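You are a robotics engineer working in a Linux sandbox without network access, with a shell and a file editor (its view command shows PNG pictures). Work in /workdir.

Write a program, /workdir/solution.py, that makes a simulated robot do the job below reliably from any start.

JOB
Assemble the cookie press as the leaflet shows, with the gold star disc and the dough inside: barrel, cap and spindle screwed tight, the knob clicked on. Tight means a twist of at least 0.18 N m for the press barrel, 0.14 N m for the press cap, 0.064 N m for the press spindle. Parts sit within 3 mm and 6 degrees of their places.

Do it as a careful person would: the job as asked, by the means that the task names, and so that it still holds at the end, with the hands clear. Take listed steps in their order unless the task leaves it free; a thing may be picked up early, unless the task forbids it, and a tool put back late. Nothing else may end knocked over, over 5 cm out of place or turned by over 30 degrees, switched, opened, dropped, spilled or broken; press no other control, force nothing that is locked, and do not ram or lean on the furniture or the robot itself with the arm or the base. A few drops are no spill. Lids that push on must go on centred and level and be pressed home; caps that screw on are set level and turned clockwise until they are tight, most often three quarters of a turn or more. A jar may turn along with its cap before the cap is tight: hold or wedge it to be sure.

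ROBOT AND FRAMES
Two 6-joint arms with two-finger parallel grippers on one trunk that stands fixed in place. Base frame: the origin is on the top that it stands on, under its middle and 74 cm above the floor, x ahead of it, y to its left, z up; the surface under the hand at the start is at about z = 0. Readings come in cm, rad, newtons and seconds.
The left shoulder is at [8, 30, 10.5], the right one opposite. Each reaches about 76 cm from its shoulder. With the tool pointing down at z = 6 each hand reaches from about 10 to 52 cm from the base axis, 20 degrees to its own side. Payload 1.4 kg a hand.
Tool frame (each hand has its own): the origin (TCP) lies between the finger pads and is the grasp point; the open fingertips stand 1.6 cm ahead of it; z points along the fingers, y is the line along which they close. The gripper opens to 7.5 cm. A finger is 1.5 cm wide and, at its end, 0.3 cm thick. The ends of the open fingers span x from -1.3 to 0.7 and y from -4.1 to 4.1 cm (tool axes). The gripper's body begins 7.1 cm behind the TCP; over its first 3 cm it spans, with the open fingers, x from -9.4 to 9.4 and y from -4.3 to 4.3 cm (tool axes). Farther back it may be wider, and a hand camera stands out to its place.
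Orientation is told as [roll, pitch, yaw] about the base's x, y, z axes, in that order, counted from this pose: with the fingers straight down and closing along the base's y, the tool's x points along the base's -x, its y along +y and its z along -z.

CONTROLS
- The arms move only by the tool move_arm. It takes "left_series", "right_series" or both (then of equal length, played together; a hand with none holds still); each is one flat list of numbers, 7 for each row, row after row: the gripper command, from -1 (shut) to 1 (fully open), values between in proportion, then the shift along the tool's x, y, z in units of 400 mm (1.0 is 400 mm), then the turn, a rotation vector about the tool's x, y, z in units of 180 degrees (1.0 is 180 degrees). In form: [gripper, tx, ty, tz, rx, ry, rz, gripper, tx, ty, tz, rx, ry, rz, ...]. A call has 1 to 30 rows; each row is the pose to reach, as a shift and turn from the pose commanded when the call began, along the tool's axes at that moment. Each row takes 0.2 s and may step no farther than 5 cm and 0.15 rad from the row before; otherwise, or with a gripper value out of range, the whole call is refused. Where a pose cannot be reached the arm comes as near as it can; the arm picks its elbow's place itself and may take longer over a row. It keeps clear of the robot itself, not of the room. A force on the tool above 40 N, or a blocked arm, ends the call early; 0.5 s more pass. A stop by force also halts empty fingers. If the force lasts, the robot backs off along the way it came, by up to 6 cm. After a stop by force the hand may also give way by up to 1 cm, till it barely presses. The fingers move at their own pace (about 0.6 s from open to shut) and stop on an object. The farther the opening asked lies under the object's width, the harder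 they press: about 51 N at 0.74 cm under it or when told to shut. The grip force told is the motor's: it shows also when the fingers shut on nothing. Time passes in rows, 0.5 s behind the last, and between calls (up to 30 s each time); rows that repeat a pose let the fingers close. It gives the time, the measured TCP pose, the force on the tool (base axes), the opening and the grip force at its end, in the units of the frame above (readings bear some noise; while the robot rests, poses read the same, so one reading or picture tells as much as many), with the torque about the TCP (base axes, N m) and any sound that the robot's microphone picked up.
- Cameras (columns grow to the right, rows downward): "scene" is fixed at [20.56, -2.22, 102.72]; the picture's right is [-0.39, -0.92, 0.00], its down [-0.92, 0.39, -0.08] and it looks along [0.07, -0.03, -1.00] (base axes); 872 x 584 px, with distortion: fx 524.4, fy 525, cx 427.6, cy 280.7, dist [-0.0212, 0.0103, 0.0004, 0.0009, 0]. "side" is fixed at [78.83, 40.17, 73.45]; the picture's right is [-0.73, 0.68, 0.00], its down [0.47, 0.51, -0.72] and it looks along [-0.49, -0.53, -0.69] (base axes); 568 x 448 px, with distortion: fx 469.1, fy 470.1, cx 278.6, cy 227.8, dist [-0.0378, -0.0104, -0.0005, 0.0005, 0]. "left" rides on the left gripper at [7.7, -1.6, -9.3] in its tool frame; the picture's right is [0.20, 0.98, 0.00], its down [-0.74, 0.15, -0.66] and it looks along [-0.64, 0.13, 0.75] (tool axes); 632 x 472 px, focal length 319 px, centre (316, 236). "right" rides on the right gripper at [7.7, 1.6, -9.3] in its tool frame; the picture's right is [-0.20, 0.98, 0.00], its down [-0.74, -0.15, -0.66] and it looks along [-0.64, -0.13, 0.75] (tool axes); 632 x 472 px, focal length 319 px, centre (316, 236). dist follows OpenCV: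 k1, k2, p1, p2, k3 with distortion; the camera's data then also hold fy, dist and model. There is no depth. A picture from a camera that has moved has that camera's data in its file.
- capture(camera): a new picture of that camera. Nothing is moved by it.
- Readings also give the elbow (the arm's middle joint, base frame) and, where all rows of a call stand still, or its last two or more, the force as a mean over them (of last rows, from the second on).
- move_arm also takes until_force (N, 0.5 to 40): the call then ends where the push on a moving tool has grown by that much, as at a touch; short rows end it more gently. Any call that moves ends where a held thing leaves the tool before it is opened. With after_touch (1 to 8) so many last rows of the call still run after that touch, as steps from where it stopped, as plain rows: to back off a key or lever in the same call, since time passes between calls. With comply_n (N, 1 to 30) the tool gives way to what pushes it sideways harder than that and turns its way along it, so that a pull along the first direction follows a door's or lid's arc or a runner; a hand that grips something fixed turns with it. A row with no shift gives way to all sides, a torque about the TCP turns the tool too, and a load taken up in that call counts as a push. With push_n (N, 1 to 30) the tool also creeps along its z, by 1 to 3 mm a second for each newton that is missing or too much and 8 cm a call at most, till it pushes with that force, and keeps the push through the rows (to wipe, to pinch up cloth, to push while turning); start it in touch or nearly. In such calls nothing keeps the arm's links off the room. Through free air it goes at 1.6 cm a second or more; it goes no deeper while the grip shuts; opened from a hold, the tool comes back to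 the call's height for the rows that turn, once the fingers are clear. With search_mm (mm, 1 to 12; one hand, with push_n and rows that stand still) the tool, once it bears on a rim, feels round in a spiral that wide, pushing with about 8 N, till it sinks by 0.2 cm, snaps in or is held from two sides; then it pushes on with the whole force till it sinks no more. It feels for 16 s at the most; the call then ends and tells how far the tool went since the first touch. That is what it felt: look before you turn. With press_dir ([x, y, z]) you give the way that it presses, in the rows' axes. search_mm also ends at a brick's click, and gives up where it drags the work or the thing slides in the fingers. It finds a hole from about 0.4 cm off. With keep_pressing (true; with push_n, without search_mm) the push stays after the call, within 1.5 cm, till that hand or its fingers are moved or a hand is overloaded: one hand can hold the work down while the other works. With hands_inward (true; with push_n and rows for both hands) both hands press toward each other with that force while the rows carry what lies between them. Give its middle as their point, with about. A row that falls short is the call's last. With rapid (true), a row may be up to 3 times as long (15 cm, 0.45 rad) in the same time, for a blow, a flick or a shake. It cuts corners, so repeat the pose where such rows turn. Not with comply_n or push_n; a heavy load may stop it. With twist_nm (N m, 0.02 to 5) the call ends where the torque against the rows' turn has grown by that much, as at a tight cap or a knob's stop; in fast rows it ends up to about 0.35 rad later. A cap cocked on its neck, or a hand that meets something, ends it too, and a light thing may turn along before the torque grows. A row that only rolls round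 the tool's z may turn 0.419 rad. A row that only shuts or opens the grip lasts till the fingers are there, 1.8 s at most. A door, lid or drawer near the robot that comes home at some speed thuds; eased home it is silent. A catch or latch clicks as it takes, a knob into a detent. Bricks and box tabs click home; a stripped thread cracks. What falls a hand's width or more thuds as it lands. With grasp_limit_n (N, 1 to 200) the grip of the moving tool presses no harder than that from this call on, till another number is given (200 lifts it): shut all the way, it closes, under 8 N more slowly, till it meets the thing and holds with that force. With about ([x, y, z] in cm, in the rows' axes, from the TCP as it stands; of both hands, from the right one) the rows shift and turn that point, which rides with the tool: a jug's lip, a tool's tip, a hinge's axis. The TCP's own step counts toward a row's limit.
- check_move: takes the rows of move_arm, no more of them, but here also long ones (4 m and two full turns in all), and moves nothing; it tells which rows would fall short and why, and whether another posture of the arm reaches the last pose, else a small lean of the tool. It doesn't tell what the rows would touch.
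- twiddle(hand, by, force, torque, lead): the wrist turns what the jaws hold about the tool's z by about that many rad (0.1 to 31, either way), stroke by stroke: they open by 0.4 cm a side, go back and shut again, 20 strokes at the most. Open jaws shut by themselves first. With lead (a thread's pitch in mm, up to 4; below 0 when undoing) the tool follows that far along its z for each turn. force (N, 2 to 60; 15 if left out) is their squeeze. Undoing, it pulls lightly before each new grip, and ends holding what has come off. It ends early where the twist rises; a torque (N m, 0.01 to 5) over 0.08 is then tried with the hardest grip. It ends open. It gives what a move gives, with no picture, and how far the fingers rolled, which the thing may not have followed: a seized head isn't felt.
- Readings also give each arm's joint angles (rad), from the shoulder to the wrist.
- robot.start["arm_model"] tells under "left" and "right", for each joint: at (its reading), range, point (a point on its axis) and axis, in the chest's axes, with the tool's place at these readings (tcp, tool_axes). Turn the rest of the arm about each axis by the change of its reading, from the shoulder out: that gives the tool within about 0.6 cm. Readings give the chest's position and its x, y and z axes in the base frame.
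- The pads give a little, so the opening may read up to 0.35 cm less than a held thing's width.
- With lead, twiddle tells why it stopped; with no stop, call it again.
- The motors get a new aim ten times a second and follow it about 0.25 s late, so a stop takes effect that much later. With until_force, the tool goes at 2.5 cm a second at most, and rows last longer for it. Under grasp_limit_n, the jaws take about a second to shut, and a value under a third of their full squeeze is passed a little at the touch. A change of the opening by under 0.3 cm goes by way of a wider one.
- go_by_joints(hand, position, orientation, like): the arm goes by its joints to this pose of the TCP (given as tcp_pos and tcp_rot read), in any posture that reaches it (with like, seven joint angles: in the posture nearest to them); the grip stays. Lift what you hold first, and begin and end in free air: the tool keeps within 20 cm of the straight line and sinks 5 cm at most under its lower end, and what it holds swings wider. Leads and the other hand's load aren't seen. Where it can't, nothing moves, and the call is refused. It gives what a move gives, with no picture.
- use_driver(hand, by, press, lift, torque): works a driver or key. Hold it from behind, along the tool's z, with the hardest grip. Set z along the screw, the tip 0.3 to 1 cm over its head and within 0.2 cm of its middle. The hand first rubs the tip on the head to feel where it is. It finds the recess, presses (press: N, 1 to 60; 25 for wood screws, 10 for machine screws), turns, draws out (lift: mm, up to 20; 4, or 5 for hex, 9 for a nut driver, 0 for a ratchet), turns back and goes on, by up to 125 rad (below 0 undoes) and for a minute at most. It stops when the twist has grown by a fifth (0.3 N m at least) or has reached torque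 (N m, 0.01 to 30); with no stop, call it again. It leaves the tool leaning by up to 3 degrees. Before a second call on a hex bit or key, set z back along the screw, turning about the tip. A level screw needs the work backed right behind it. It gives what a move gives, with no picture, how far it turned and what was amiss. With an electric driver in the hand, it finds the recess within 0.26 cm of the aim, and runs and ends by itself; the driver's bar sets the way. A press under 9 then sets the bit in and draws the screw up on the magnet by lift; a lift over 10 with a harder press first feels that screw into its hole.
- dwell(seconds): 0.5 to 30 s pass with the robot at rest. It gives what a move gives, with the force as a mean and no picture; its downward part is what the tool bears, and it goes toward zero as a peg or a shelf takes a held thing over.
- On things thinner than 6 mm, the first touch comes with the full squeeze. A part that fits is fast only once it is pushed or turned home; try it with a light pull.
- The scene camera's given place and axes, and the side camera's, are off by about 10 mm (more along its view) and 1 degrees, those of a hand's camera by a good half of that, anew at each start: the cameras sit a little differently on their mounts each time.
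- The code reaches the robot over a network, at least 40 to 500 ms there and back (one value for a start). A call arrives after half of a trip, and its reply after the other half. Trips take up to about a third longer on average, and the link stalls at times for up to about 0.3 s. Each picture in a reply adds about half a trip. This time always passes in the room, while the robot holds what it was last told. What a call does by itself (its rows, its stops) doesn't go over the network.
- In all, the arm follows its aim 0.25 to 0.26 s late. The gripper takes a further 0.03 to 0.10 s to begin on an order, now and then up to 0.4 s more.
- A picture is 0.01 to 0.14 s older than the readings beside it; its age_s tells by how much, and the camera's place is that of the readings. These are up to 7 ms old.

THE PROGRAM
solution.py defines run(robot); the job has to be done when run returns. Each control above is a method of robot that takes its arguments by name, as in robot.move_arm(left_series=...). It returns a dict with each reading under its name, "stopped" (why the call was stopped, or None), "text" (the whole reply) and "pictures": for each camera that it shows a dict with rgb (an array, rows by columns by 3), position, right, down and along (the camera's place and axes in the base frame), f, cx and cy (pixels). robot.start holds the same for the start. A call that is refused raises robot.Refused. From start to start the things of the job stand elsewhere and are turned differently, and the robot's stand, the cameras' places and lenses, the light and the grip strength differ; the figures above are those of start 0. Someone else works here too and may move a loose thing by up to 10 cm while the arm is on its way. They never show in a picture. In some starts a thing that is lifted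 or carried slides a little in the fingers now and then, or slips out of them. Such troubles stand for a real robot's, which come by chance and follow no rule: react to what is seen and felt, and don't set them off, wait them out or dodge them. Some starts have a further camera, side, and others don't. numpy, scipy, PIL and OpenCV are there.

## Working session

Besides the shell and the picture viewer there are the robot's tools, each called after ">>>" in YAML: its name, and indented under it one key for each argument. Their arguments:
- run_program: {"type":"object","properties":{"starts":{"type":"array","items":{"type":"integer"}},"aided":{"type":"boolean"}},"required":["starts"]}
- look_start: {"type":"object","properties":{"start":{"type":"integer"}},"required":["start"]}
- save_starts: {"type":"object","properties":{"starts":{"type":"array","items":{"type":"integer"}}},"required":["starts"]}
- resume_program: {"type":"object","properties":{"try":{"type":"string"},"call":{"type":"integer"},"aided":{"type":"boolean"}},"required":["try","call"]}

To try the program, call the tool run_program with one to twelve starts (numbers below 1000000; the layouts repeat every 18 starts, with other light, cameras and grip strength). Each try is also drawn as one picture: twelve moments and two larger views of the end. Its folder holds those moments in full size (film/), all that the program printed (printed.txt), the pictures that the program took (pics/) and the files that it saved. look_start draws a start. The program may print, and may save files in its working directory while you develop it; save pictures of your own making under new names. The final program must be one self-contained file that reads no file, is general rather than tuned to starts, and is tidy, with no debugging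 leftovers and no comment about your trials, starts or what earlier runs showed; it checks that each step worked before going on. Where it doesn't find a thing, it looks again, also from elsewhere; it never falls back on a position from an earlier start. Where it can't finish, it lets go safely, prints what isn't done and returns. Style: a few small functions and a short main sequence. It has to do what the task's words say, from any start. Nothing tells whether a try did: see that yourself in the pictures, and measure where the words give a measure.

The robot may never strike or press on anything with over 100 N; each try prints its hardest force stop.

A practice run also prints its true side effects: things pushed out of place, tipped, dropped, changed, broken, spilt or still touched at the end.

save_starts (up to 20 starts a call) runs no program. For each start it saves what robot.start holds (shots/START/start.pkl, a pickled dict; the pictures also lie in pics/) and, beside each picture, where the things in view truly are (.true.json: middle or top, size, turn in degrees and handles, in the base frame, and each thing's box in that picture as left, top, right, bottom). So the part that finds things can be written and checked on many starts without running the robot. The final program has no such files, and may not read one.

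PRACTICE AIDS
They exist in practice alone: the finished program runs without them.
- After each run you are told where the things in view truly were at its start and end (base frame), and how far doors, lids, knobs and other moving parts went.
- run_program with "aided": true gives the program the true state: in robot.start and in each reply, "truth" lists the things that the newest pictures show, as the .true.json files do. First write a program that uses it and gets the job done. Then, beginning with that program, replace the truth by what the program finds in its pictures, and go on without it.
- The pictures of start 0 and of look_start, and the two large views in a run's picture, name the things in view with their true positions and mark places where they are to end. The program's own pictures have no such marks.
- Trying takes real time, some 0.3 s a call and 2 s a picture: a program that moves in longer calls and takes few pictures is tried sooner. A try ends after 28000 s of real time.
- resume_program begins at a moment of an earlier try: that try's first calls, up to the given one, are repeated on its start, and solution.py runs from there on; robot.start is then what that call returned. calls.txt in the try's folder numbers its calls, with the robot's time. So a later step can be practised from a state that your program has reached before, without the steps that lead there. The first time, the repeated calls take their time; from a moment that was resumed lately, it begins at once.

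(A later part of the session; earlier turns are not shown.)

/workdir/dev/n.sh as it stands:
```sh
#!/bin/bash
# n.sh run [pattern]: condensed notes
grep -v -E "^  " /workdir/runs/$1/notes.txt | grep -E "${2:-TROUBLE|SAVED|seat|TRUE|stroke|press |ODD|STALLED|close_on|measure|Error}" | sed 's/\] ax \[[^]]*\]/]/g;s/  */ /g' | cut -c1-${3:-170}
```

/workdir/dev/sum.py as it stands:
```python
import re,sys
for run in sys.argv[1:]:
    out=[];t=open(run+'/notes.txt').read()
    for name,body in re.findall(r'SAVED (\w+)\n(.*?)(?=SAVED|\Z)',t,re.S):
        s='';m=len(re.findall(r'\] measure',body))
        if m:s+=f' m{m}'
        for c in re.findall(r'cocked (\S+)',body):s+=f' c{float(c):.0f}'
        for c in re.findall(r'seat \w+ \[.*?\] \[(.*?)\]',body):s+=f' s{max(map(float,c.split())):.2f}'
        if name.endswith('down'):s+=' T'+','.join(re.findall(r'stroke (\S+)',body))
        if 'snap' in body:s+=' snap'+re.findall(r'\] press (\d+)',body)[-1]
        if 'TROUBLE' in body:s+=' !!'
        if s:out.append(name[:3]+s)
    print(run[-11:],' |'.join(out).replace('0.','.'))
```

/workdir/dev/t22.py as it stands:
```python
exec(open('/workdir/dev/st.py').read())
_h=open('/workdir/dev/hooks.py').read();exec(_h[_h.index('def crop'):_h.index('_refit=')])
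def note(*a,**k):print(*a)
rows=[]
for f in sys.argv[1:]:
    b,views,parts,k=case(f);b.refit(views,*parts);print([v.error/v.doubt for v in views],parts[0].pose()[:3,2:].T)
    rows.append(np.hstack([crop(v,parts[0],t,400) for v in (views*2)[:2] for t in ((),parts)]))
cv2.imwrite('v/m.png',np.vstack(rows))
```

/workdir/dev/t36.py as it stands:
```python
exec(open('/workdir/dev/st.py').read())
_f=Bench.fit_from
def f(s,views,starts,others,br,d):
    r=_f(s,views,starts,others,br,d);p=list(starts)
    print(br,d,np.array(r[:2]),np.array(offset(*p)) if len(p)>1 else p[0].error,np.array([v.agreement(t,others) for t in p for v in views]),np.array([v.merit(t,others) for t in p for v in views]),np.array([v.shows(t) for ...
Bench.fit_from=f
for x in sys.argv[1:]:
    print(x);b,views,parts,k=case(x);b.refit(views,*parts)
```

```bash
cd /workdir; python3 dev/sum.py runs/043*; sh dev/n.sh 043_start67 'seek|TROUBLE' 150 | head -14;  sh dev/n.sh 043_start51 'TROUBLE|SAVED|TRUE|measure|close_on|ODD|width|seat' 150 | sed -n '/SAVED dough0/,/SAVED piston1/p' | head -50
```

```text
043_start48 dis !! |dis m3 s1.71 |sea m3 s1.08 |bar m4 s1.24 |bar s1.20 |bar T.01 |dou m4 s.61 |pis m4 s.64 |cap m4 s1.34 |cap s1.31 |cap T.01 |spi m6 s1.13 |spi s1.01 |spi T-.07 |kno m3 s1.37 snap7
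043_start50 foo !! |dis m4 s1.22 |sea m4 s.97 |bar m4 s1.27 |bar s1.22 |bar T.04 |dou m5 s.27 |pis m3 s.66 |cap m4 s1.32 |cap s1.32 |cap T-.02 |spi m4 s1.20 |spi s1.23 |spi T-.05 |kno m6 s1.34 snap7
043_start51 foo !! |dis m3 s1.47 |sea m2 s.89 |bar m4 s1.29 |bar s1.26 |bar T.02 |dou m4 s.69 |pis m9 !! |pis m11 !! |pis m2 !! |pis m8 !! |pis m14 !! |pis m13 !! |pis m1 !!
043_start52 dis m3 s1.39 |sea m3 s.89 |bar m3 s1.29 |bar s1.21 |bar T.02 |dou m4 s.23 |pis m3 s.71 |cap m3 s1.30 |cap s1.34 |cap T.02 |spi m3 s.96 |spi s1.00 |spi T-.02 |kno m4 s1.49 snap7
043_start57 dis m4 s1.42 |sea m2 s1.10 |bar m3 s.97 |bar s1.05 |bar T.02 |dou m3 s.55 |pis m4 s.72 |cap m3 s1.25 |cap s1.25 |cap T-.04 |spi m5 s1.07 |spi s1.05 |spi T-.01 |kno m3 s1.44 snap7
043_start62 dis m2 s1.68 |sea m3 s1.04 |bar m4 s1.26 |bar s1.36 |bar T.03 |dou m4 s.62 |pis m4 s1.11 |cap m4 s1.27 |cap s1.20 |cap T-.07 |spi m5 s1.03 |spi s1.19 |spi T.03 |kno m4 s1.44 snap7
043_start65 dis m4 s1.33 |sea m3 s.98 |bar m4 s1.29 |bar s1.35 |bar T-.05 |dou m4 s.65 |pis m3 s.83 |cap m3 s1.26 |cap s1.20 |cap T-.00 |spi m4 s.85 |spi s1.23 |spi T-.07 |kno m5 s1.50 snap7
043_start67 dis m2 s1.70 |sea m2 s1.25 |bar m4 s.91 |bar s1.00 |bar T.02 |dou m6 s.41 |pis !! |pis !! |pis !! |pis !! |pis !! |pis !! |pis !!
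[59 241s] seek seal 1.32 [32.93 11.31 2.88] [-0. -0. 1.]
[59 244s] seek foot 1.16 [40.55 2.22 2.95] [-0. 0. 1.]
[59 246s] seek cap 1.40 [ 15.16 -21.35 1.55] [0. 0. 1.]
[59 251s] seek disc 0.86 [24.91 12.83 2.86] [-0. -0. 1.]
[59 254s] seek slit disc 0.71 [ 40.69 -11.33 2.77] [ 0. -0. 1.]
[59 260s] seek knob 0.84 [ 27.39 -38.02 2.62] [ 0. -0. 1.]
[59 276s] seek dough 1.22 [15.66 -0.25 1.92] [-1. -0.01 0. ]
[59 302s] seek barrel 0.83 [32.95 -7.53 6.71] [ 0. -0. 1.]
[59 319s] seek piston 0.33 [19.23 -4.14 1.55] [ 0. -0. 1.]
[59 342s] seek spindle 0.91 [ 33.86 -18.84 2.22] [0.98 0.16 0.12]
[80 426s] seek piston 0.48 [ 19.48 -23.4 2.1 ] [-0.99 -0.13 0. ]
[91 462s] seek piston 0.46 [ 19.53 -22.99 2.1 ] [-0.99 -0.16 0. ]
[91 479s] seek piston 0.48 [ 11.4 -25.63 0.84] [ 0.8 -0.01 -0.6 ]
[500 1373s] TROUBLE piston I find no way to handle the piston
[416 1083s] SAVED dough0
[416 1086s] close_on dough left 1.84 lean 25.00 h 7.10 [48.59 12.56 5.26]
[426 1101s] width 3.61 miss [0.01 0. 0.07] bias [ 0.15 -3.64 1.69 -1.33 0.89 0.88]
[435 1119s] measure [ 0.56 14.1 0.02]
[436 1122s] TRUE foot [17.5, 2.1, 1.7] t0 y93; dough [17.6, 2.5, 18.0] t1 y41;
[443 1139s] measure [ 0.13 13.47 0. ]
[444 1142s] TRUE foot [17.5, 2.1, 1.7] t0 y93; dough [17.4, 2.1, 17.4] t0 y41;
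[449 1153s] measure [ 0.07 13.44 0. ]
[450 1156s] TRUE foot [17.5, 2.1, 1.7] t0 y93; dough [17.5, 2.0, 17.3] t0 y41;
[455 1165s] measure [ 0.17 12.19 0.02]
[456 1167s] TRUE foot [17.5, 2.1, 1.7] t0 y93; dough [17.5, 2.1, 16.1] t1 y41;
[467 1181s] seat dough [0.35 1.59 0.03] [0. 0. 0.69]
[468 1182s] TRUE foot [17.5, 2.1, 1.7] t0 y93; dough [17.6, 2.2, 5.6] t0 y40;
[476 1189s] SAVED piston0
[476 1195s] close_on piston right 1.47 lean 15.00 h 2.55 [28.27 -5.96 2.78]
[483 1205s] width 1.52 miss [ 0.04 0.07 -0. ] bias [-0.38 -0.8 -3.67 -0.31 0.27 2.37]
[492 1224s] measure [ 0.33 14.77 0.02]
[493 1226s] TRUE foot [17.5, 2.1, 1.7] t0 y93; piston [17.5, 1.7, 16.2] t1 y28;
[500 1240s] measure [ 0.22 13.28 0.01]
[501 1243s] TRUE foot [17.5, 2.1, 1.7] t0 y93; piston [17.4, 2.1, 14.8] t1 y29;
[505 1251s] measure [ 0.17 13.25 0. ]
[506 1254s] TRUE foot [17.5, 2.1, 1.7] t0 y93; piston [17.5, 2.3, 15.0] t1 y28;
[510 1261s] measure [ 0.23 13.39 0.01]
[511 1263s] TRUE foot [17.5, 2.1, 1.7] t0 y93; piston [17.5, 2.4, 15.2] t1 y28;
[518 1277s] measure [ 0.18 13.53 0. ]
[519 1279s] TRUE foot [17.5, 2.1, 1.7] t0 y93; piston [17.4, 2.7, 15.2] t1 y28;
[525 1293s] measure [ 0.16 13.26 0.01]
[526 1296s] TRUE foot [17.5, 2.1, 1.7] t0 y93; piston [17.5, 2.5, 15.1] t1 y29;
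[533 1311s] measure [ 0.2 13.53 0. ]
[534 1313s] TRUE foot [17.5, 2.1, 1.7] t0 y93; piston [17.5, 2.8, 15.3] t1 y28;
[539 1324s] measure [ 0.18 13.31 0.01]
[540 1326s] TRUE foot [17.5, 2.1, 1.7] t0 y93; piston [17.4, 2.6, 15.2] t1 y29;
[545 1336s] measure [ 0.16 12.72 0.02]
[546 1338s] TRUE foot [17.5, 2.1, 1.7] t0 y93; piston [17.5, 2.7, 14.5] t1 y29;
[547 1339s] TROUBLE piston the piston does not go in
[557 1354s] SAVED piston1
```

```bash
cd /workdir && python3 dev/t22.py runs/043_start51/case_0492_piston.pkl runs/043_start51/case_0510_piston.pkl runs/043_start51/case_0533_piston.pkl;  python3 dev/t36.py runs/043_start51/case_0510_piston.pkl runs/043_start51/case_0533_piston.pkl; sh dev/n.sh 043_start51 'refit|SAVED' 150 | sed -n '/SAVED piston0/,/SAVED piston1/p'
```

```text
fits [0.58 0.58 0.52 0.3  0.52 0.33 0.58 0.64 0.57 0.59]
[array([-0.4 , -0.03,  0.13,  0.3 ,  0.18, -0.07]), array([-1.32, -0.05, -0.04, -0.91, -0.59, -1.1 ])] [[-0.22  0.   -0.97]
 [ 0.71 -0.03  3.01]]
fits [0.52 0.16 0.47 0.07 0.55 0.27 0.57 0.38 0.56 0.38]
[array([0.68, 2.14, 0.42, 0.04, 0.47, 0.05]), array([-0.38, -0.28,  0.55, -1.03, -0.35, -0.67])] [[-0.26  0.02 -0.97]
 [ 1.47 -0.19  3.2 ]]
fits [ 0.47  0.09  0.47 -0.04  0.54  0.32  0.53  0.21  0.52  0.17]
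[array([ 0.2 ,  0.95,  0.17,  0.26,  0.11, -0.04]), array([-0.58, -0.68,  0.49, -0.7 , -0.4 , -0.91])] [[-0.27  0.01 -0.96]
 [ 1.36 -0.26  3.14]]
runs/043_start51/case_0510_piston.pkl
0 -0.45 [0.52 0.16] [ 0.29 13.44  0.  ] [0.39 0.26 0.67 0.74] [0.06 0.13 0.76 1.42] [0.74 0.48 0.89 1.  ]
0 0.45 [0.47 0.07] [ 0.47 13.17  0.1 ] [0.24 0.22 0.66 0.75] [0.03 0.06 0.73 1.43] [0.74 0.59 0.89 1.  ]
0 0 [0.55 0.27] [ 0.09 13.5   0.01] [0.2  0.61 0.66 0.74] [-0.12  0.44  0.74  1.43] [0.7  0.48 0.89 1.  ]
0.5 0 [0.57 0.38] [ 0.23 13.39  0.01] [0.36 0.56 0.67 0.74] [0.07 0.38 0.75 1.44] [0.7  0.48 0.89 1.  ]
1 0 [0.56 0.37] [ 0.23 13.39  0.01] [0.37 0.56 0.66 0.74] [0.07 0.39 0.74 1.42] [0.74 0.48 0.89 1.  ]
runs/043_start51/case_0533_piston.pkl
0 -0.45 [0.47 0.09] [ 0.38 13.49  0.06] [0.32 0.16 0.67 0.75] [0.03 0.08 0.68 1.39] [0.78 0.48 0.89 1.  ]
0 0.45 [ 0.47 -0.04] [ 0.66 13.24  0.1 ] [0.17 0.29 0.66 0.76] [-0.13  0.08  0.64  1.44] [0.7  0.56 0.89 1.  ]
0 0 [0.54 0.32] [ 0.2  13.53  0.  ] [0.15 0.59 0.66 0.75] [-0.09  0.45  0.66  1.43] [0.7  0.44 0.89 1.  ]
0.5 0 [0.52 0.2 ] [ 0.12 13.33  0.01] [0.18 0.53 0.67 0.75] [-0.13  0.39  0.67  1.42] [0.81 0.48 0.89 1.  ]
1 0 [0.51 0.21] [ 0.1  13.34  0.01] [0.17 0.54 0.67 0.75] [-0.11  0.38  0.67  1.43] [0.78 0.48 0.89 1.  ]
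[476 1189s] SAVED piston0
[480 1201s] refit 0.78 piston [-0.16 0.23 -0.17]
[486 1208s] refit 0.47 piston [ 0.01 -0.07 -0.07]
[492 1224s] refit 0.58 piston [ 0.14 0.03 -0.27] foot [-0.13 0.05 -0.04]
[500 1240s] refit 0.38 piston [ 0.33 -0.06 -0.01] foot [-0.01 -0.04 0.03]
[505 1251s] refit 0.35 piston [ 0.21 -0.03 0.09] foot [-0.08 -0.02 0.02]
[510 1261s] refit 0.38 piston [ 0.17 -0.06 0.04] foot [-0.01 0.01 0.02]
[518 1277s] refit 0.30 piston [-0.12 -0.03 -0.07] foot [ 0.11 -0.05 0.05]
[525 1293s] refit 0.41 piston [ 0.18 -0.01 0.07] foot [-0.04 0.02 0.04]
[533 1311s] refit 0.32 piston [-0.16 -0.02 -0.06] foot [ 0.01 -0.01 0.05]
[539 1324s] refit 0.40 piston [ 0.28 -0.03 0.08] foot [-0.02 0.01 0.06]
[545 1336s] refit 0.28 piston [-0.21 0.04 -0.02] foot [ 0.01 -0.02 0.07]
[557 1354s] SAVED piston1
```

View /workdir/v/m.png

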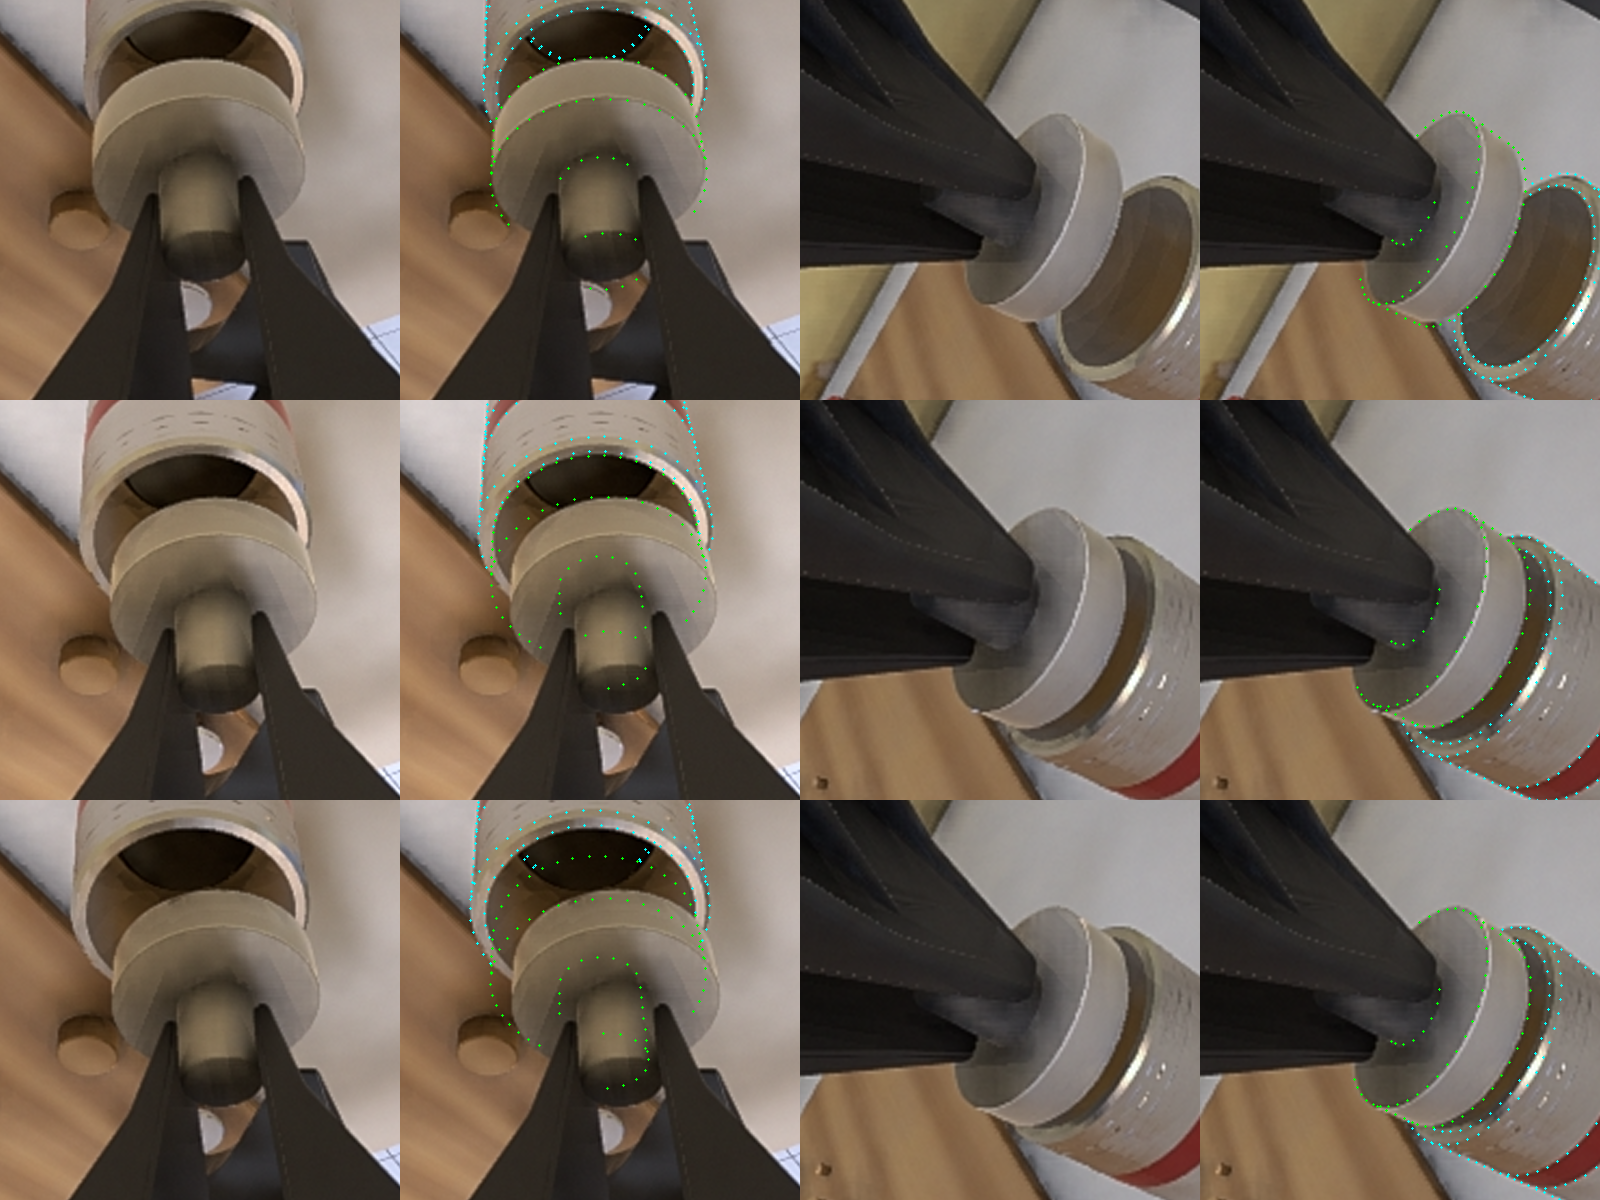

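```bash
cd /workdir; wc -l src/*.py; cat src/1_geometry.py src/2_shapes.py src/3_arm.py
```

```text
  122 src/1_geometry.py
  216 src/2_shapes.py
  154 src/3_arm.py
  313 src/4_vision.py
  256 src/5_bench.py
  227 src/6_skills.py
  287 src/7_press.py
 1575 total
"""Assembles the cookie press with two arms.

Lengths are in cm, angles in rad, forces in N and torques in N m. A pose is a 4 x 4 matrix, and most
helpers also take stacks of poses. A part's own frame has z along its axis and z = 0 at its underside.
"""
import contextlib
import copy
import functools
import itertools
from collections import namedtuple

import cv2
import numpy as np
from numpy.linalg import inv, norm
from scipy.spatial import ConvexHull
from scipy.spatial.transform import Rotation


class Trouble(Exception):
    """A step did not work out."""


# ---------------------------------------------------------------- geometry

X, Y, Z = np.eye(3)
DOWN = np.diag([-1.0, 1.0, -1.0, 1.0])


def pose(shift=(0, 0, 0), turn=(0, 0, 0)):
    shift, turn = np.broadcast_arrays(shift, turn)
    T = np.tile(np.eye(4), shift.shape[:-1] + (1, 1))
    T[..., :3, :3] = Rotation.from_rotvec(turn.reshape(-1, 3) * 1.0).as_matrix().reshape(shift.shape + (3,))
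    T[..., :3, 3] = shift
    return T


def unpose(T):
    """Shift and rotation vector of a pose, as six numbers."""
    turn = Rotation.from_matrix(T[..., :3, :3].reshape(-1, 3, 3)).as_rotvec()
    return np.concatenate([T[..., :3, 3], turn.reshape(T.shape[:-2] + (3,))], -1)


def nudge(six):
    return pose(six[..., :3], six[..., 3:])


def along(axis, distance):
    return pose(shift=np.multiply.outer(distance, axis))


def about(axis, angle):
    cross = np.zeros((4, 4))
    cross[[2, 0, 1], [1, 2, 0]] = axis
    cross = cross - cross.T
    return np.eye(4) + np.multiply.outer(np.sin(angle), cross) + np.multiply.outer(1 - np.cos(angle), cross @ cross)


def apply(T, points):
    return points @ np.swapaxes(T[..., :3, :3], -1, -2) + T[..., None, :3, 3]


def unit(v):
    return v / (norm(v, axis=-1, keepdims=True) + 1e-12)


def grid(*axes):
    """All combinations of the values, one array for each axis."""
    return np.reshape(np.meshgrid(*axes, indexing="ij"), (len(axes), -1))


def best(cost, count):
    """The indices of so many of the lowest costs, as far as they are finite."""
    return cost.argsort()[:min(count, np.isfinite(cost).sum())]


def aligned(T, axis):
    """T, turned the short way about its origin till its z lies along the axis."""
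    turn = unit(np.cross(T[:3, 2], axis) + 1e-9 * T[:3, 0]) * np.arccos(np.clip(T[:3, 2] @ axis, -1, 1))
    return pose(T[:3, 3], turn) @ pose(-T[:3, 3]) @ T


def line(first, last, pace):
    """Poses that lead straight from the first to the last."""
    step = unpose(inv(first) @ last)
    count = int(max(norm(step[:3]) / pace, norm(step[3:]) / .09)) + 1
    return first @ nudge(np.outer(np.arange(1, count + 1) / count, step))


# ---------------------------------------------------------------- the arm's build

AXES = np.array([Z, Y, Y, Y, X, Z])
LINKS = [pose([2, 0, 10.5]), pose([0, 0, 26.4]), pose([25.225, 0, 0]), pose([0, 0, -7.4]), pose(),
         DOWN @ pose([4.4, 0, 16.63])]
LOWEST = np.array([-2.5, -1.536, -1.37, -2.866, -1.536, -2.059])
HIGHEST = np.array([2.5, 2.059, 1.243, 0.205, 1.536, 2.059])


def chain(q):
    """The frames at the ends of the six links, in the frame of the arm's foot. The last is the TCP."""
    steps = (about(axis, q[..., i]) @ link for i, (axis, link) in enumerate(zip(AXES, LINKS)))
    return list(itertools.accumulate(steps, np.matmul))


def levers(q):
    """How the TCP shifts with each joint."""
    frames = np.stack(chain(q), -3)
    joints = frames @ inv(LINKS)
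    return np.cross((joints[..., :3, :3] @ AXES[..., None])[..., 0], frames[..., 5:, :3, 3] - joints[..., :3, 3])


def joint_angles(T):
    """The inverse of chain. Out of reach, the elbow's angle lies beyond its limit."""
    x, y, z = np.moveaxis((T @ inv(LINKS[5]))[..., :3, 3], -1, 0)
    heading = np.arctan2(y, x)
    M = about(Z, -heading) @ T @ DOWN
    pitch = np.arctan2(M[..., 0, 2], M[..., 2, 2])
    out, up = np.hypot(x, y) - 2 + 7.4 * np.sin(pitch), z - 10.5 + 7.4 * np.cos(pitch)
    bend = np.arccos(np.clip((out ** 2 + up ** 2 - 26.4 ** 2 - 25.225 ** 2) / (2 * 26.4 * 25.225), -1, 1))
    shoulder = np.arctan2(out, up) - np.arctan2(25.225 * np.sin(bend), 26.4 + 25.225 * np.cos(bend))
    elbow = np.where(bend > 0, bend - np.pi / 2, -9)
    return np.stack([heading, shoulder, elbow, pitch - shoulder - elbow, -np.arcsin(np.clip(M[..., 1, 2], -1, 1)),
                     np.arctan2(M[..., 1, 0], M[..., 1, 1])], -1)


def slack(q):
    """How far the joints keep from their limits. A stretched elbow and wrist joints in line have less effect."""
    spare = np.minimum((q - LOWEST) * [1, 1, .5, 1, 1, 1], HIGHEST - q)
    return (spare * abs(np.cos(q[..., 4:5])) ** np.array([0, 0, 0, 1, 0, 1])).min(-1) - .02


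def block(first, last, counts):
    """Points of a tapering block between two rectangles, each given as z, x from, x to, y from, y to."""
    s, u, v = grid(*(np.linspace(0, 1, n) for n in counts))
    z, x0, x1, y0, y1 = np.outer(first, 1 - s) + np.outer(last, s)
    return np.c_[x0 + u * (x1 - x0), y0 + v * (y1 - y0), z]


def hull(opening, mirror):
    """The arm's convex pieces as (link, points in its frame). The first two are the camera and its stalk."""
    finger = [block((1.6, -.5, .7, 0, .3), (-1.2, -3.6, .7, 0, 1), (6, 5, 2)),
              block((-1.2, -3.6, .7, 0, 1), (-6.3, -9.8, .8, 0, 2.75), (5, 7, 2))]
    return [(5, block((-9.3, 7, 8.6, .6, 2.6), (-11.2, 7, 10.3, .4, 2.9), (3, 3, 3)) * [1, mirror, 1]),
            (5, block((-11.2, -2, 10.3, 0, 2.9), (-13.2, -2, 9.5, 0, 2.9), (2, 8, 2)) * [1, mirror, 1]),
            *[(5, (piece + opening / 2 * Y) * [1, side, 1]) for piece in finger for side in (1, -1)],
            (5, block((-6.6, -9.6, .8, -opening / 2 - 2.7, opening / 2 + 2.7), (-10, -9.4, .8, -4.4, 4.4), (2, 7, 7))),
            (5, block((-10, -7.6, -1.2, -3.2, 3.2), (-20, -7.6, -1.2, -3.2, 3.2), (5, 3, 3))),
            (3, block((-3.3, -3.3, 8.5, -3.3, 3.3), (10.5, -3.3, 6, -3.5, 3.5), (5, 4, 3))),
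            (2, block((-3, -27, 0, -3.5, 3.5), (8.5, -27, -20, -3.5, 3.5), (3, 8, 2))),
            (1, block((3, -3, 3, -4.3, 4.3), (-26, -3, 3, -4.3, 4.3), (8, 2, 2)))]


# ---------------------------------------------------------------- the things

RED, GOLD, BLUE, WHITE, YELLOW, BLACK, WOOD, STEEL = range(8)
# Half cross-sections of the round things: corners (radius, height), and the colour where it changes.
PROFILES = {
    "foot": [(1.88, 0, RED), (3.7, 0), (3.7, .15), (3, 1.25), (3, 3.4), (2.65, 3.4), (2.52, 3.28), (2.52, 1.2),
             (1.88, 1.2)],
    "disc": [(0, 0, GOLD), (2.35, 0), (2.43, .09), (2.43, .22), (2.33, .36), (0, .36)],
    "seal": [(1.92, 0, BLUE), (2.44, 0), (2.44, .43), (1.92, .43)],
    "barrel": [(2.18, 0, STEEL), (2.47, 0), (2.47, 7.87, RED), (2.47, 8.85, STEEL), (2.47, 11), (2.18, 11)],
    "dough": [(0, 0, YELLOW), (1.62, 0), (1.85, .3), (1.85, 7.7), (1.62, 8), (0, 8)],
    "piston": [(0, 0, WHITE), (2.1, 0), (2.1, 1.2), (.79, 1.2), (.79, 3.1), (0, 3.1)],
    "cap": [(2.55, 0, RED), (2.95, 0), (2.95, 1.8), (1.2, 1.8), (1.2, 3, STEEL), (.56, 3), (.52, 1.4, RED), (2.55, 1.4)],
    "spindle": [(0, 0, STEEL), (.2, .05), (.36, .2), (.44, .45), (.47, .9), (.47, 5.6), (1.18, 5.6), (1.18, 7.4),
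                (.35, 7.4), (.35, 8.5), (0, 8.5)],
    "knob": [(.4, 0, BLACK), (.7, 0), (1.86, 1.12), (1.86, 2.17), (1.62, 2.5), (.93, 2.76), (0, 2.84),
             (0, 1.2), (.4, 1.2)],
    "slit disc": [(0, 0, WHITE), (2.43, 0), (2.43, .35), (0, .35)],
    "socket": [(.6, 0, WOOD), (1.4, 0), (1.4, 3), (.6, 3)],
    "peg": [(0, 0, WOOD), (.4, 0), (.4, 1.4), (0, 1.4)],
    "stand": [(0, 0, WOOD), (1.4, 0), (1.4, 1.4), (0, 1.4)],
}
# The loose things, the plainest to see first, and the tilts in degrees at which they often and seldom rest.
TILTS = {"seal": ([0], []), "foot": ([0], [180]), "cap": ([0], [90, 146, 180]), "disc": ([0], []),
         "slit disc": ([0], []), "knob": ([0, 180], [58]), "dough": ([0, 90], []), "barrel": ([0, 90, 180], []),
         "piston": ([0], [90, 125]), "spindle": ([0, 83], [])}
BOARD = np.array([16, 36, 1.2])  # half depth, half width, thickness
LEAFLET = block((0, 17.5, 17.5, -30, 22), (27, 38, 38, -30, 22), (4, 1, 9))  # where it leans behind the board
FITTINGS = [("socket", -4, -20), ("peg", -4, -26), ("stand", -12.5, 15), ("stand", -12.5, 23),
            ("peg", -4.5, 15.7), ("peg", -6.4, 12.4), ("peg", -2.6, 12.4)]
FINGER = np.array([(-3.68, .11, -2.09), (-1.41, -.02, .47), (-.4, -.02, 1.59), (.58, -.02, 1.59), (.68, .22, 1.6),
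                   (.7, .7, -1.14), (.71, 2.21, -4.78)]) + 3.75 * Y  # outline of an open finger
# How far a thing may be from where it is thought to be: shift and turn.
FIXED = np.full(6, 1e-5)
RESTING = np.array([1, 1, .03, .004, .004, .3])
LOOSE = np.array([1, 1, .7, .3, .3, .3])


def dotted(corners, spacing):
    """Points along a line through the corners, and its direction at each."""
    dots = [(a + s * (b - a), unit(b - a)) for a, b in zip(corners, corners[1:])
            for s in np.linspace(0, 1, 2 * int(norm(b - a) / spacing) + 3)[1::2]]
    return np.swapaxes(dots, 0, 1)


def faces_of(name, level):
    """Each face holds its first corner, its own run, the run of the face before, and both their colours."""
    corners = np.array([c[:2] for c in PROFILES[name]]) + [0, level]
    colours = [c[2] for c in itertools.accumulate(PROFILES[name], lambda a, b: (*b, a[2]))]
    runs = np.roll(corners, -1, 0) - corners
    return np.c_[corners, runs, np.roll(runs, 1, 0), colours, np.roll(colours, 1)]


class Thing:
    """Something whose pose is measured, in the base frame or in the tool frame of its carrier."""

    def __init__(self, place, doubt, carrier=None):
        self.middle = np.zeros(3)
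        self.put(place, doubt, carrier)

    def put(self, place, doubt, carrier=None):
        self.place, self.doubt, self.carrier, self.error = place, doubt, carrier, np.zeros(6)

    def pose(self):
        pivot = pose() if self.carrier else pose(apply(self.place, self.middle)[0])
        return pivot @ nudge(self.error) @ inv(pivot) @ self.place

    def world(self):
        return self.carrier.tcp() @ self.pose() if self.carrier else self.pose()

    def centre(self):
        return apply(self.world(), self.middle)[0]


class Lump(Thing):
    """A convex obstacle."""

    def __init__(self, points, padding):
        super().__init__(pose(), FIXED)
        self.middle, self.planes = points.mean(0), np.unique(ConvexHull(points).equations.round(3), axis=0)
        self.size, self.padding = norm(points - self.middle, axis=1).max(), padding

    def gap(self, points):
        return (points @ self.planes[:, :3].T + self.planes[:, 3]).max(-1) - self.padding


class Fingers(Thing):
    def looks(self, eye):
        edge = dotted(FINGER, .3)
        points, tangents = np.concatenate([edge, edge * [1, -1, 1]], 1)
        inside = 0.8 * points + 0.2 * FINGER.mean(0) * np.where(points * Y < 0, -1, 1)
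        return points, tangents, inside, np.full(len(inside), BLACK)


class Board(Thing):
    def __init__(self):
        super().__init__(pose([42, 0, 0]), np.array([9, 9, 1e-3, 1e-5, 1e-5, .2]))

    def looks(self, eye):
        corners = BOARD * [(1, 1, 1), (1, -1, 1), (-1, -1, 1), (-1, 1, 1), (1, 1, 1)]
        sides = [dotted(np.array([a, b]) * [1, 1, (eye - a)[:2] @ (a + b)[:2] < 0], 1)
                 for a, b in zip(corners, corners[1:])]
        face = grid(np.linspace(-.95, .95, 8), np.linspace(-.97, .97, 16), [1]).T * BOARD
        return *np.concatenate(sides, 1), face, np.full(len(face), WOOD)

    def beyond(self, points):
        """How far the points lie outside the board's rim, seen from above."""
        return (abs(apply(inv(self.pose()), points)) - BOARD)[..., :2].max(-1)

    def at_rim(self, part):
        span = max(part.radius, part.size * norm(part.pose()[:2, 2]))
        return abs(self.beyond(part.centre())) < span + 1.2 and part.lowest(part.pose()) < 2


class Part(Thing):
    """A round thing, or several of them on one axis."""

    def __init__(self, name, place=pose(), doubt=LOOSE):
        super().__init__(place, doubt)
        self.name, self.levels = name, {}
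        self.add(name, 0)

    def add(self, name, level):
        self.levels = {**self.levels, name: level}
        self.faces = np.vstack([faces_of(*piece) for piece in self.levels.items()])
        self.radius, self.height = self.faces[:, :2].max(0)
        self.middle, self.size = self.height / 2 * Z, np.hypot(self.radius, self.height / 2)

    def remove(self, name):
        self.levels.pop(name, None)
        self.add(self.name, 0)

    def perch(self):
        """The thin parts come on stands this high."""
        return 1.4 * (self.height < 1)

    def lowest(self, T):
        """The height of its lowest point."""
        return T[2, 3] + (self.faces[:, :2] @ [-norm(T[:2, 2]), T[2, 2]]).min()

    def skin(self):
        """Points all over it."""
        rings = [(r + s * dr, 0, z + s * dz) for r, z, dr, dz in self.faces[:, :4] if dz > 0
                 for s in np.linspace(0, 1, int(dz / 2) + 2)]
        return apply(about(Z, np.arange(10) * np.pi / 5), np.array(rings)).reshape(-1, 3)

    def gap(self, points):
        """How far the points are from it, with its hollows taken as filled."""
        p = apply(inv(self.world()), points)
        r = np.hypot(p[..., 0], p[..., 1])
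        gaps = [np.array([r - r0 - max(dr, 0), abs(p[..., 2] - z - dz / 2) - dz / 2])
                for r0, z, dr, dz in self.faces[:, :4] if dz > 0]
        return np.min([norm(np.maximum(g, 0), axis=0) + np.minimum(g.max(0), 0) for g in gaps], 0)

    def hit(self, eye, rays):
        """How far each ray from the eye gets before it meets the part, and at which face."""
        r, z, dr, dz = self.faces.T[:4]
        t0, t1 = (z - eye[2]) / rays[:, 2:], dz / rays[:, 2:]
        flat = rays[:, :1] + 1j * rays[:, 1:2]
        start, run = complex(*eye[:2]) + t0 * flat, t1 * flat
        a, b = abs(run) ** 2 - dr ** 2 + 1e-12, (start * run.conj()).real - r * dr
        root = b ** 2 - a * (abs(start) ** 2 - r ** 2)
        s = (np.multiply.outer([1, -1], abs(root) ** .5) - b) / a
        reach = np.where((root > 0) & (s >= 0) & (s <= 1) & (t0 + s * t1 > 0), t0 + s * t1, np.inf).min(0)
        return reach.min(1), reach.argmin(1)

    def looks(self, eye):
        """What shows from the eye: points on edges, their directions, points on faces, their colours."""
        away, bearing = np.hypot(*eye[:2]) + 1e-9, np.arctan2(eye[1], eye[0])
        edges = []
        for r, z, dr, dz, last_dr, last_dz, colour, last_colour in self.faces:
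            angles = np.linspace(0, 2 * np.pi, int(21 * r), endpoint=False)
            facing = np.outer([dz, last_dz], away * np.cos(angles) - r) - np.c_[[dr, last_dr]] * (eye[2] - z)
            crease = colour != last_colour or abs(np.angle(complex(dr, dz) / complex(last_dr, last_dz))) > .9
            edges += [(r, z, a, 0, 0, 1) for a in angles[crease | (facing.prod(0) < 0)]]
            if dz and r + dr + r and abs(limb := (r + dr * (eye[2] - z) / dz) / away) < 1:
                edges += [(r + s * dr, z + s * dz, side * np.arccos(limb), dr, dz, 0) for side in (1, -1)
                          for s in np.linspace(0, 1, 2 * int(abs(dz) / .3) + 3)[1::2]]
        r, z, angle, dr, dz, round_ = np.array(edges).T[..., None]
        outward = np.cos(angle + bearing) * X + np.sin(angle + bearing) * Y
        points, tangents = r * outward + z * Z, unit(dr * outward + dz * Z + round_ * np.cross(Z, outward))
        shown = self.hit(eye, unit(points - eye))[0] > norm(points - eye, axis=1) - .12
        across = np.arange(-self.size, self.size, .37)
        rays = unit(apply(aligned(pose(self.middle), unit(eye - self.middle)), grid(across, across, [0]).T) - eye)
        reach, face = self.hit(eye, rays)
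        met = reach < np.inf
        return points[shown], tangents[shown], eye + rays[met] * reach[met, None], self.faces[face[met], 6].astype(int)


# ---------------------------------------------------------------- moving an arm

PARK = joint_angles(pose([15, 0, 28], [0, -.85, 0]) @ DOWN)
PLAY = np.array([4, 11, -10, 7, -8, 5]) * 1e-3     # how far friction lets each joint trail its aim
STIFFNESS = np.array([80, 80, 80, 11, 11, 10])     # N m per rad
# How far the readings may be off: the arm's foot (6), joint offsets (6), joint sag (6), camera mount (6).
ARM_DOUBT = np.array([1, 1, 1, .015, .015, .02, .02, .015, .03, .06, .06, .06,
                      1e-6, 3e-4, 1e-3, 1e-3, 1e-3, 1e-3, .5, .5, .5, .006, .006, .006])


class Link:
    """The robot, its latest readings, and the sounds it has heard."""

    def __init__(self, robot):
        self.robot, self.reading, self.heard = robot, robot.start, ""

    def do(self, control, **arguments):
        try:
            self.reading = getattr(self.robot, control)(**arguments)
        except self.robot.Refused as refusal:
            raise Trouble(f"the robot refused: {refusal}") from refusal
        self.heard += str(self.reading.get("heard") or "")


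class Arm:
    """One arm. Joint angles are those that the motors read, poses are true ones."""

    def __init__(self, link, name):
        self.link, self.name = link, name
        self.mirror = np.array([-1, 1, 1, 1, -1, -1]) if name == "left" else np.ones(6)
        self.foot = pose([6, -30 * self.mirror[0], 0])
        self.error, self.doubt, self.mount = np.zeros(24), ARM_DOUBT, None
        self.opening, self.held, self.supposed = 7.5, None, None
        self.aim, self.bias = self.joints(), np.array([0, -2, -2, 0, 0, 0]) * 1e-3

    def read(self, name):
        return np.array(self.link.reading[f"{self.name}_{name}"])

    def read_pose(self):
        return pose(self.read("tcp_pos"), Rotation.from_euler("xyz", self.read("tcp_rot")).as_rotvec()) @ DOWN

    def joints(self):
        return joint_angles(inv(self.foot) @ self.read_pose()) if self.supposed is None else self.supposed

    @contextlib.contextmanager
    def supposed_at(self, T):
        self.supposed = self.solve(T)
        try:
            yield
        finally:
            self.supposed = None

    def bent(self, q):
        """The true joint angles at these readings."""
        return q + self.error[..., 6:12] + self.error[..., 12:18] * levers(q)[..., 2]

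    def tcp(self, q=None):
        return self.foot @ nudge(self.error[..., :6]) @ chain(self.bent(self.joints() if q is None else q))[-1]

    def solve(self, T):
        """The readings at which the TCP is at T."""
        q = joint_angles(inv(self.foot @ nudge(self.error[:6])) @ T)
        return q - self.error[6:12] - self.error[12:18] * levers(q - self.error[6:12])[..., 2]

    def ease(self, T):
        """The poses, with the fingers pitched outward where the wrist can't bend far enough for them."""
        for _ in range(4):
            q, at = self.solve(T), T[..., :3, 3]
            excess = np.clip(q[..., 3:4] - HIGHEST[3] + .06, 0, .4)
            T = pose(at, -.5 * excess * about(Z, q[..., 0])[..., :3, 1]) @ pose(-at) @ T
        return T

    def eye(self):
        """The camera's pose in the tool frame."""
        return self.mount @ nudge(self.error[..., 18:])

    def frames(self, q):
        return self.foot @ nudge(self.error[:6]) @ np.array(chain(self.bent(q)))

    def pieces(self, q, opening):
        frames = self.frames(q)
        return [apply(frames[link], points) for link, points in hull(opening, self.mirror[0])]

    def lumps(self):
        return list(map(Lump, self.pieces(self.joints(), self.read("width")), [0] * 8 + [.5, 2, 2]))

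    def parked(self):
        return abs(self.joints() - PARK).max() < .06

    def play(self, rows, **options):
        """Aims at the rows of joint angles in turn. Tells whether all of them ran."""
        for part in np.array_split(np.clip(rows, LOWEST + .003, HIGHEST - .003), (len(rows) + 20) // 21):
            steps = unpose(inv(chain(self.aim)[-1]) @ chain(part)[-1]) / np.repeat([40, np.pi], 3)
            series = np.insert(steps, 0, self.opening / 3.75 - 1, axis=1).ravel().tolist()
            self.link.do("move_arm", **{f"{self.name}_series": series}, **options)
            self.aim = part[-1]
            if self.link.reading["stopped"] or "out of reach" in self.link.reading["text"]:
                self.aim = self.joints()
                return False
        return True

    def move(self, rows, **options):
        if not self.play(rows, **options):
            raise Trouble(f"the {self.name} arm was stopped: {self.link.reading['stopped'] or 'out of reach'}")

    def renew_aim(self):
        """Rows count from the robot's own aim, which is not told: this sets it."""
        T = self.foot @ chain(self.aim)[-1] @ DOWN
        self.link.do("go_by_joints", hand=self.name, position=T[:3, 3].tolist(),
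                     orientation=Rotation.from_matrix(T[:3, :3]).as_euler("xyz").tolist())

    def rows(self, poses, push=(0, 0, 0), hum=1.3):
        """Rows that lead through the poses while the tool pushes. A fine shaking keeps the joints from sticking."""
        q = self.solve(poses)
        if slack(q).min() < -.5:
            raise Trouble(f"the {self.name} arm does not reach there")
        q = q + self.bias + (levers(q) @ np.reshape(push, (-1, 3, 1)))[..., 0] / 100 / STIFFNESS
        q = route([self.aim, *np.clip(q, LOWEST, HIGHEST)], 2, .1)
        return np.r_[q + hum * np.outer((-1) ** np.arange(len(q)), PLAY), q[-1:]]

    def glide(self, T, pace=1.0):
        self.move(self.rows(self.ease(line(self.tcp(), T, pace))))

    def settle(self, T, within=.1):
        """Comes to rest at a pose close by, as exactly as it can."""
        goal, fading = self.solve(T), np.r_[np.linspace(2.4, .5, 12) * (-1) ** np.arange(12), 0]
        sag = .012 + bool(self.held) * .4 / STIFFNESS
        for gain in .75, .5, .4, .3:
            self.move(np.r_[self.rows(line(self.tcp(), T, .8)), goal + self.bias + np.outer(fading, PLAY)])
            miss = goal - self.joints()
            self.bias = np.clip(self.bias + gain * miss, -sag, sag)
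            if norm(miss @ levers(goal)) < within:
                break

    def grip(self, opening, force=200):
        self.opening = opening
        self.move([self.aim], grasp_limit_n=force)


def told_pose(picture):
    axes = np.transpose([picture["right"], picture["down"], picture["along"]])
    return pose(picture["position"], Rotation.from_matrix(axes).as_rotvec())


def route(corners, pace=3.0, turn=.13):
    """Rows of joint angles that lead from the first corner through the others."""
    rows = []
    for a, b in zip(corners, corners[1:]):
        T = chain(np.linspace(a, b, 9))[-1]
        step = norm(unpose(inv(T[:-1]) @ T[1:]).reshape(8, 2, 3), axis=2) / [pace, turn]
        rows.extend(np.linspace(a, b, int(8 * step.max()) + 2)[1:])
    return np.array(rows)
```

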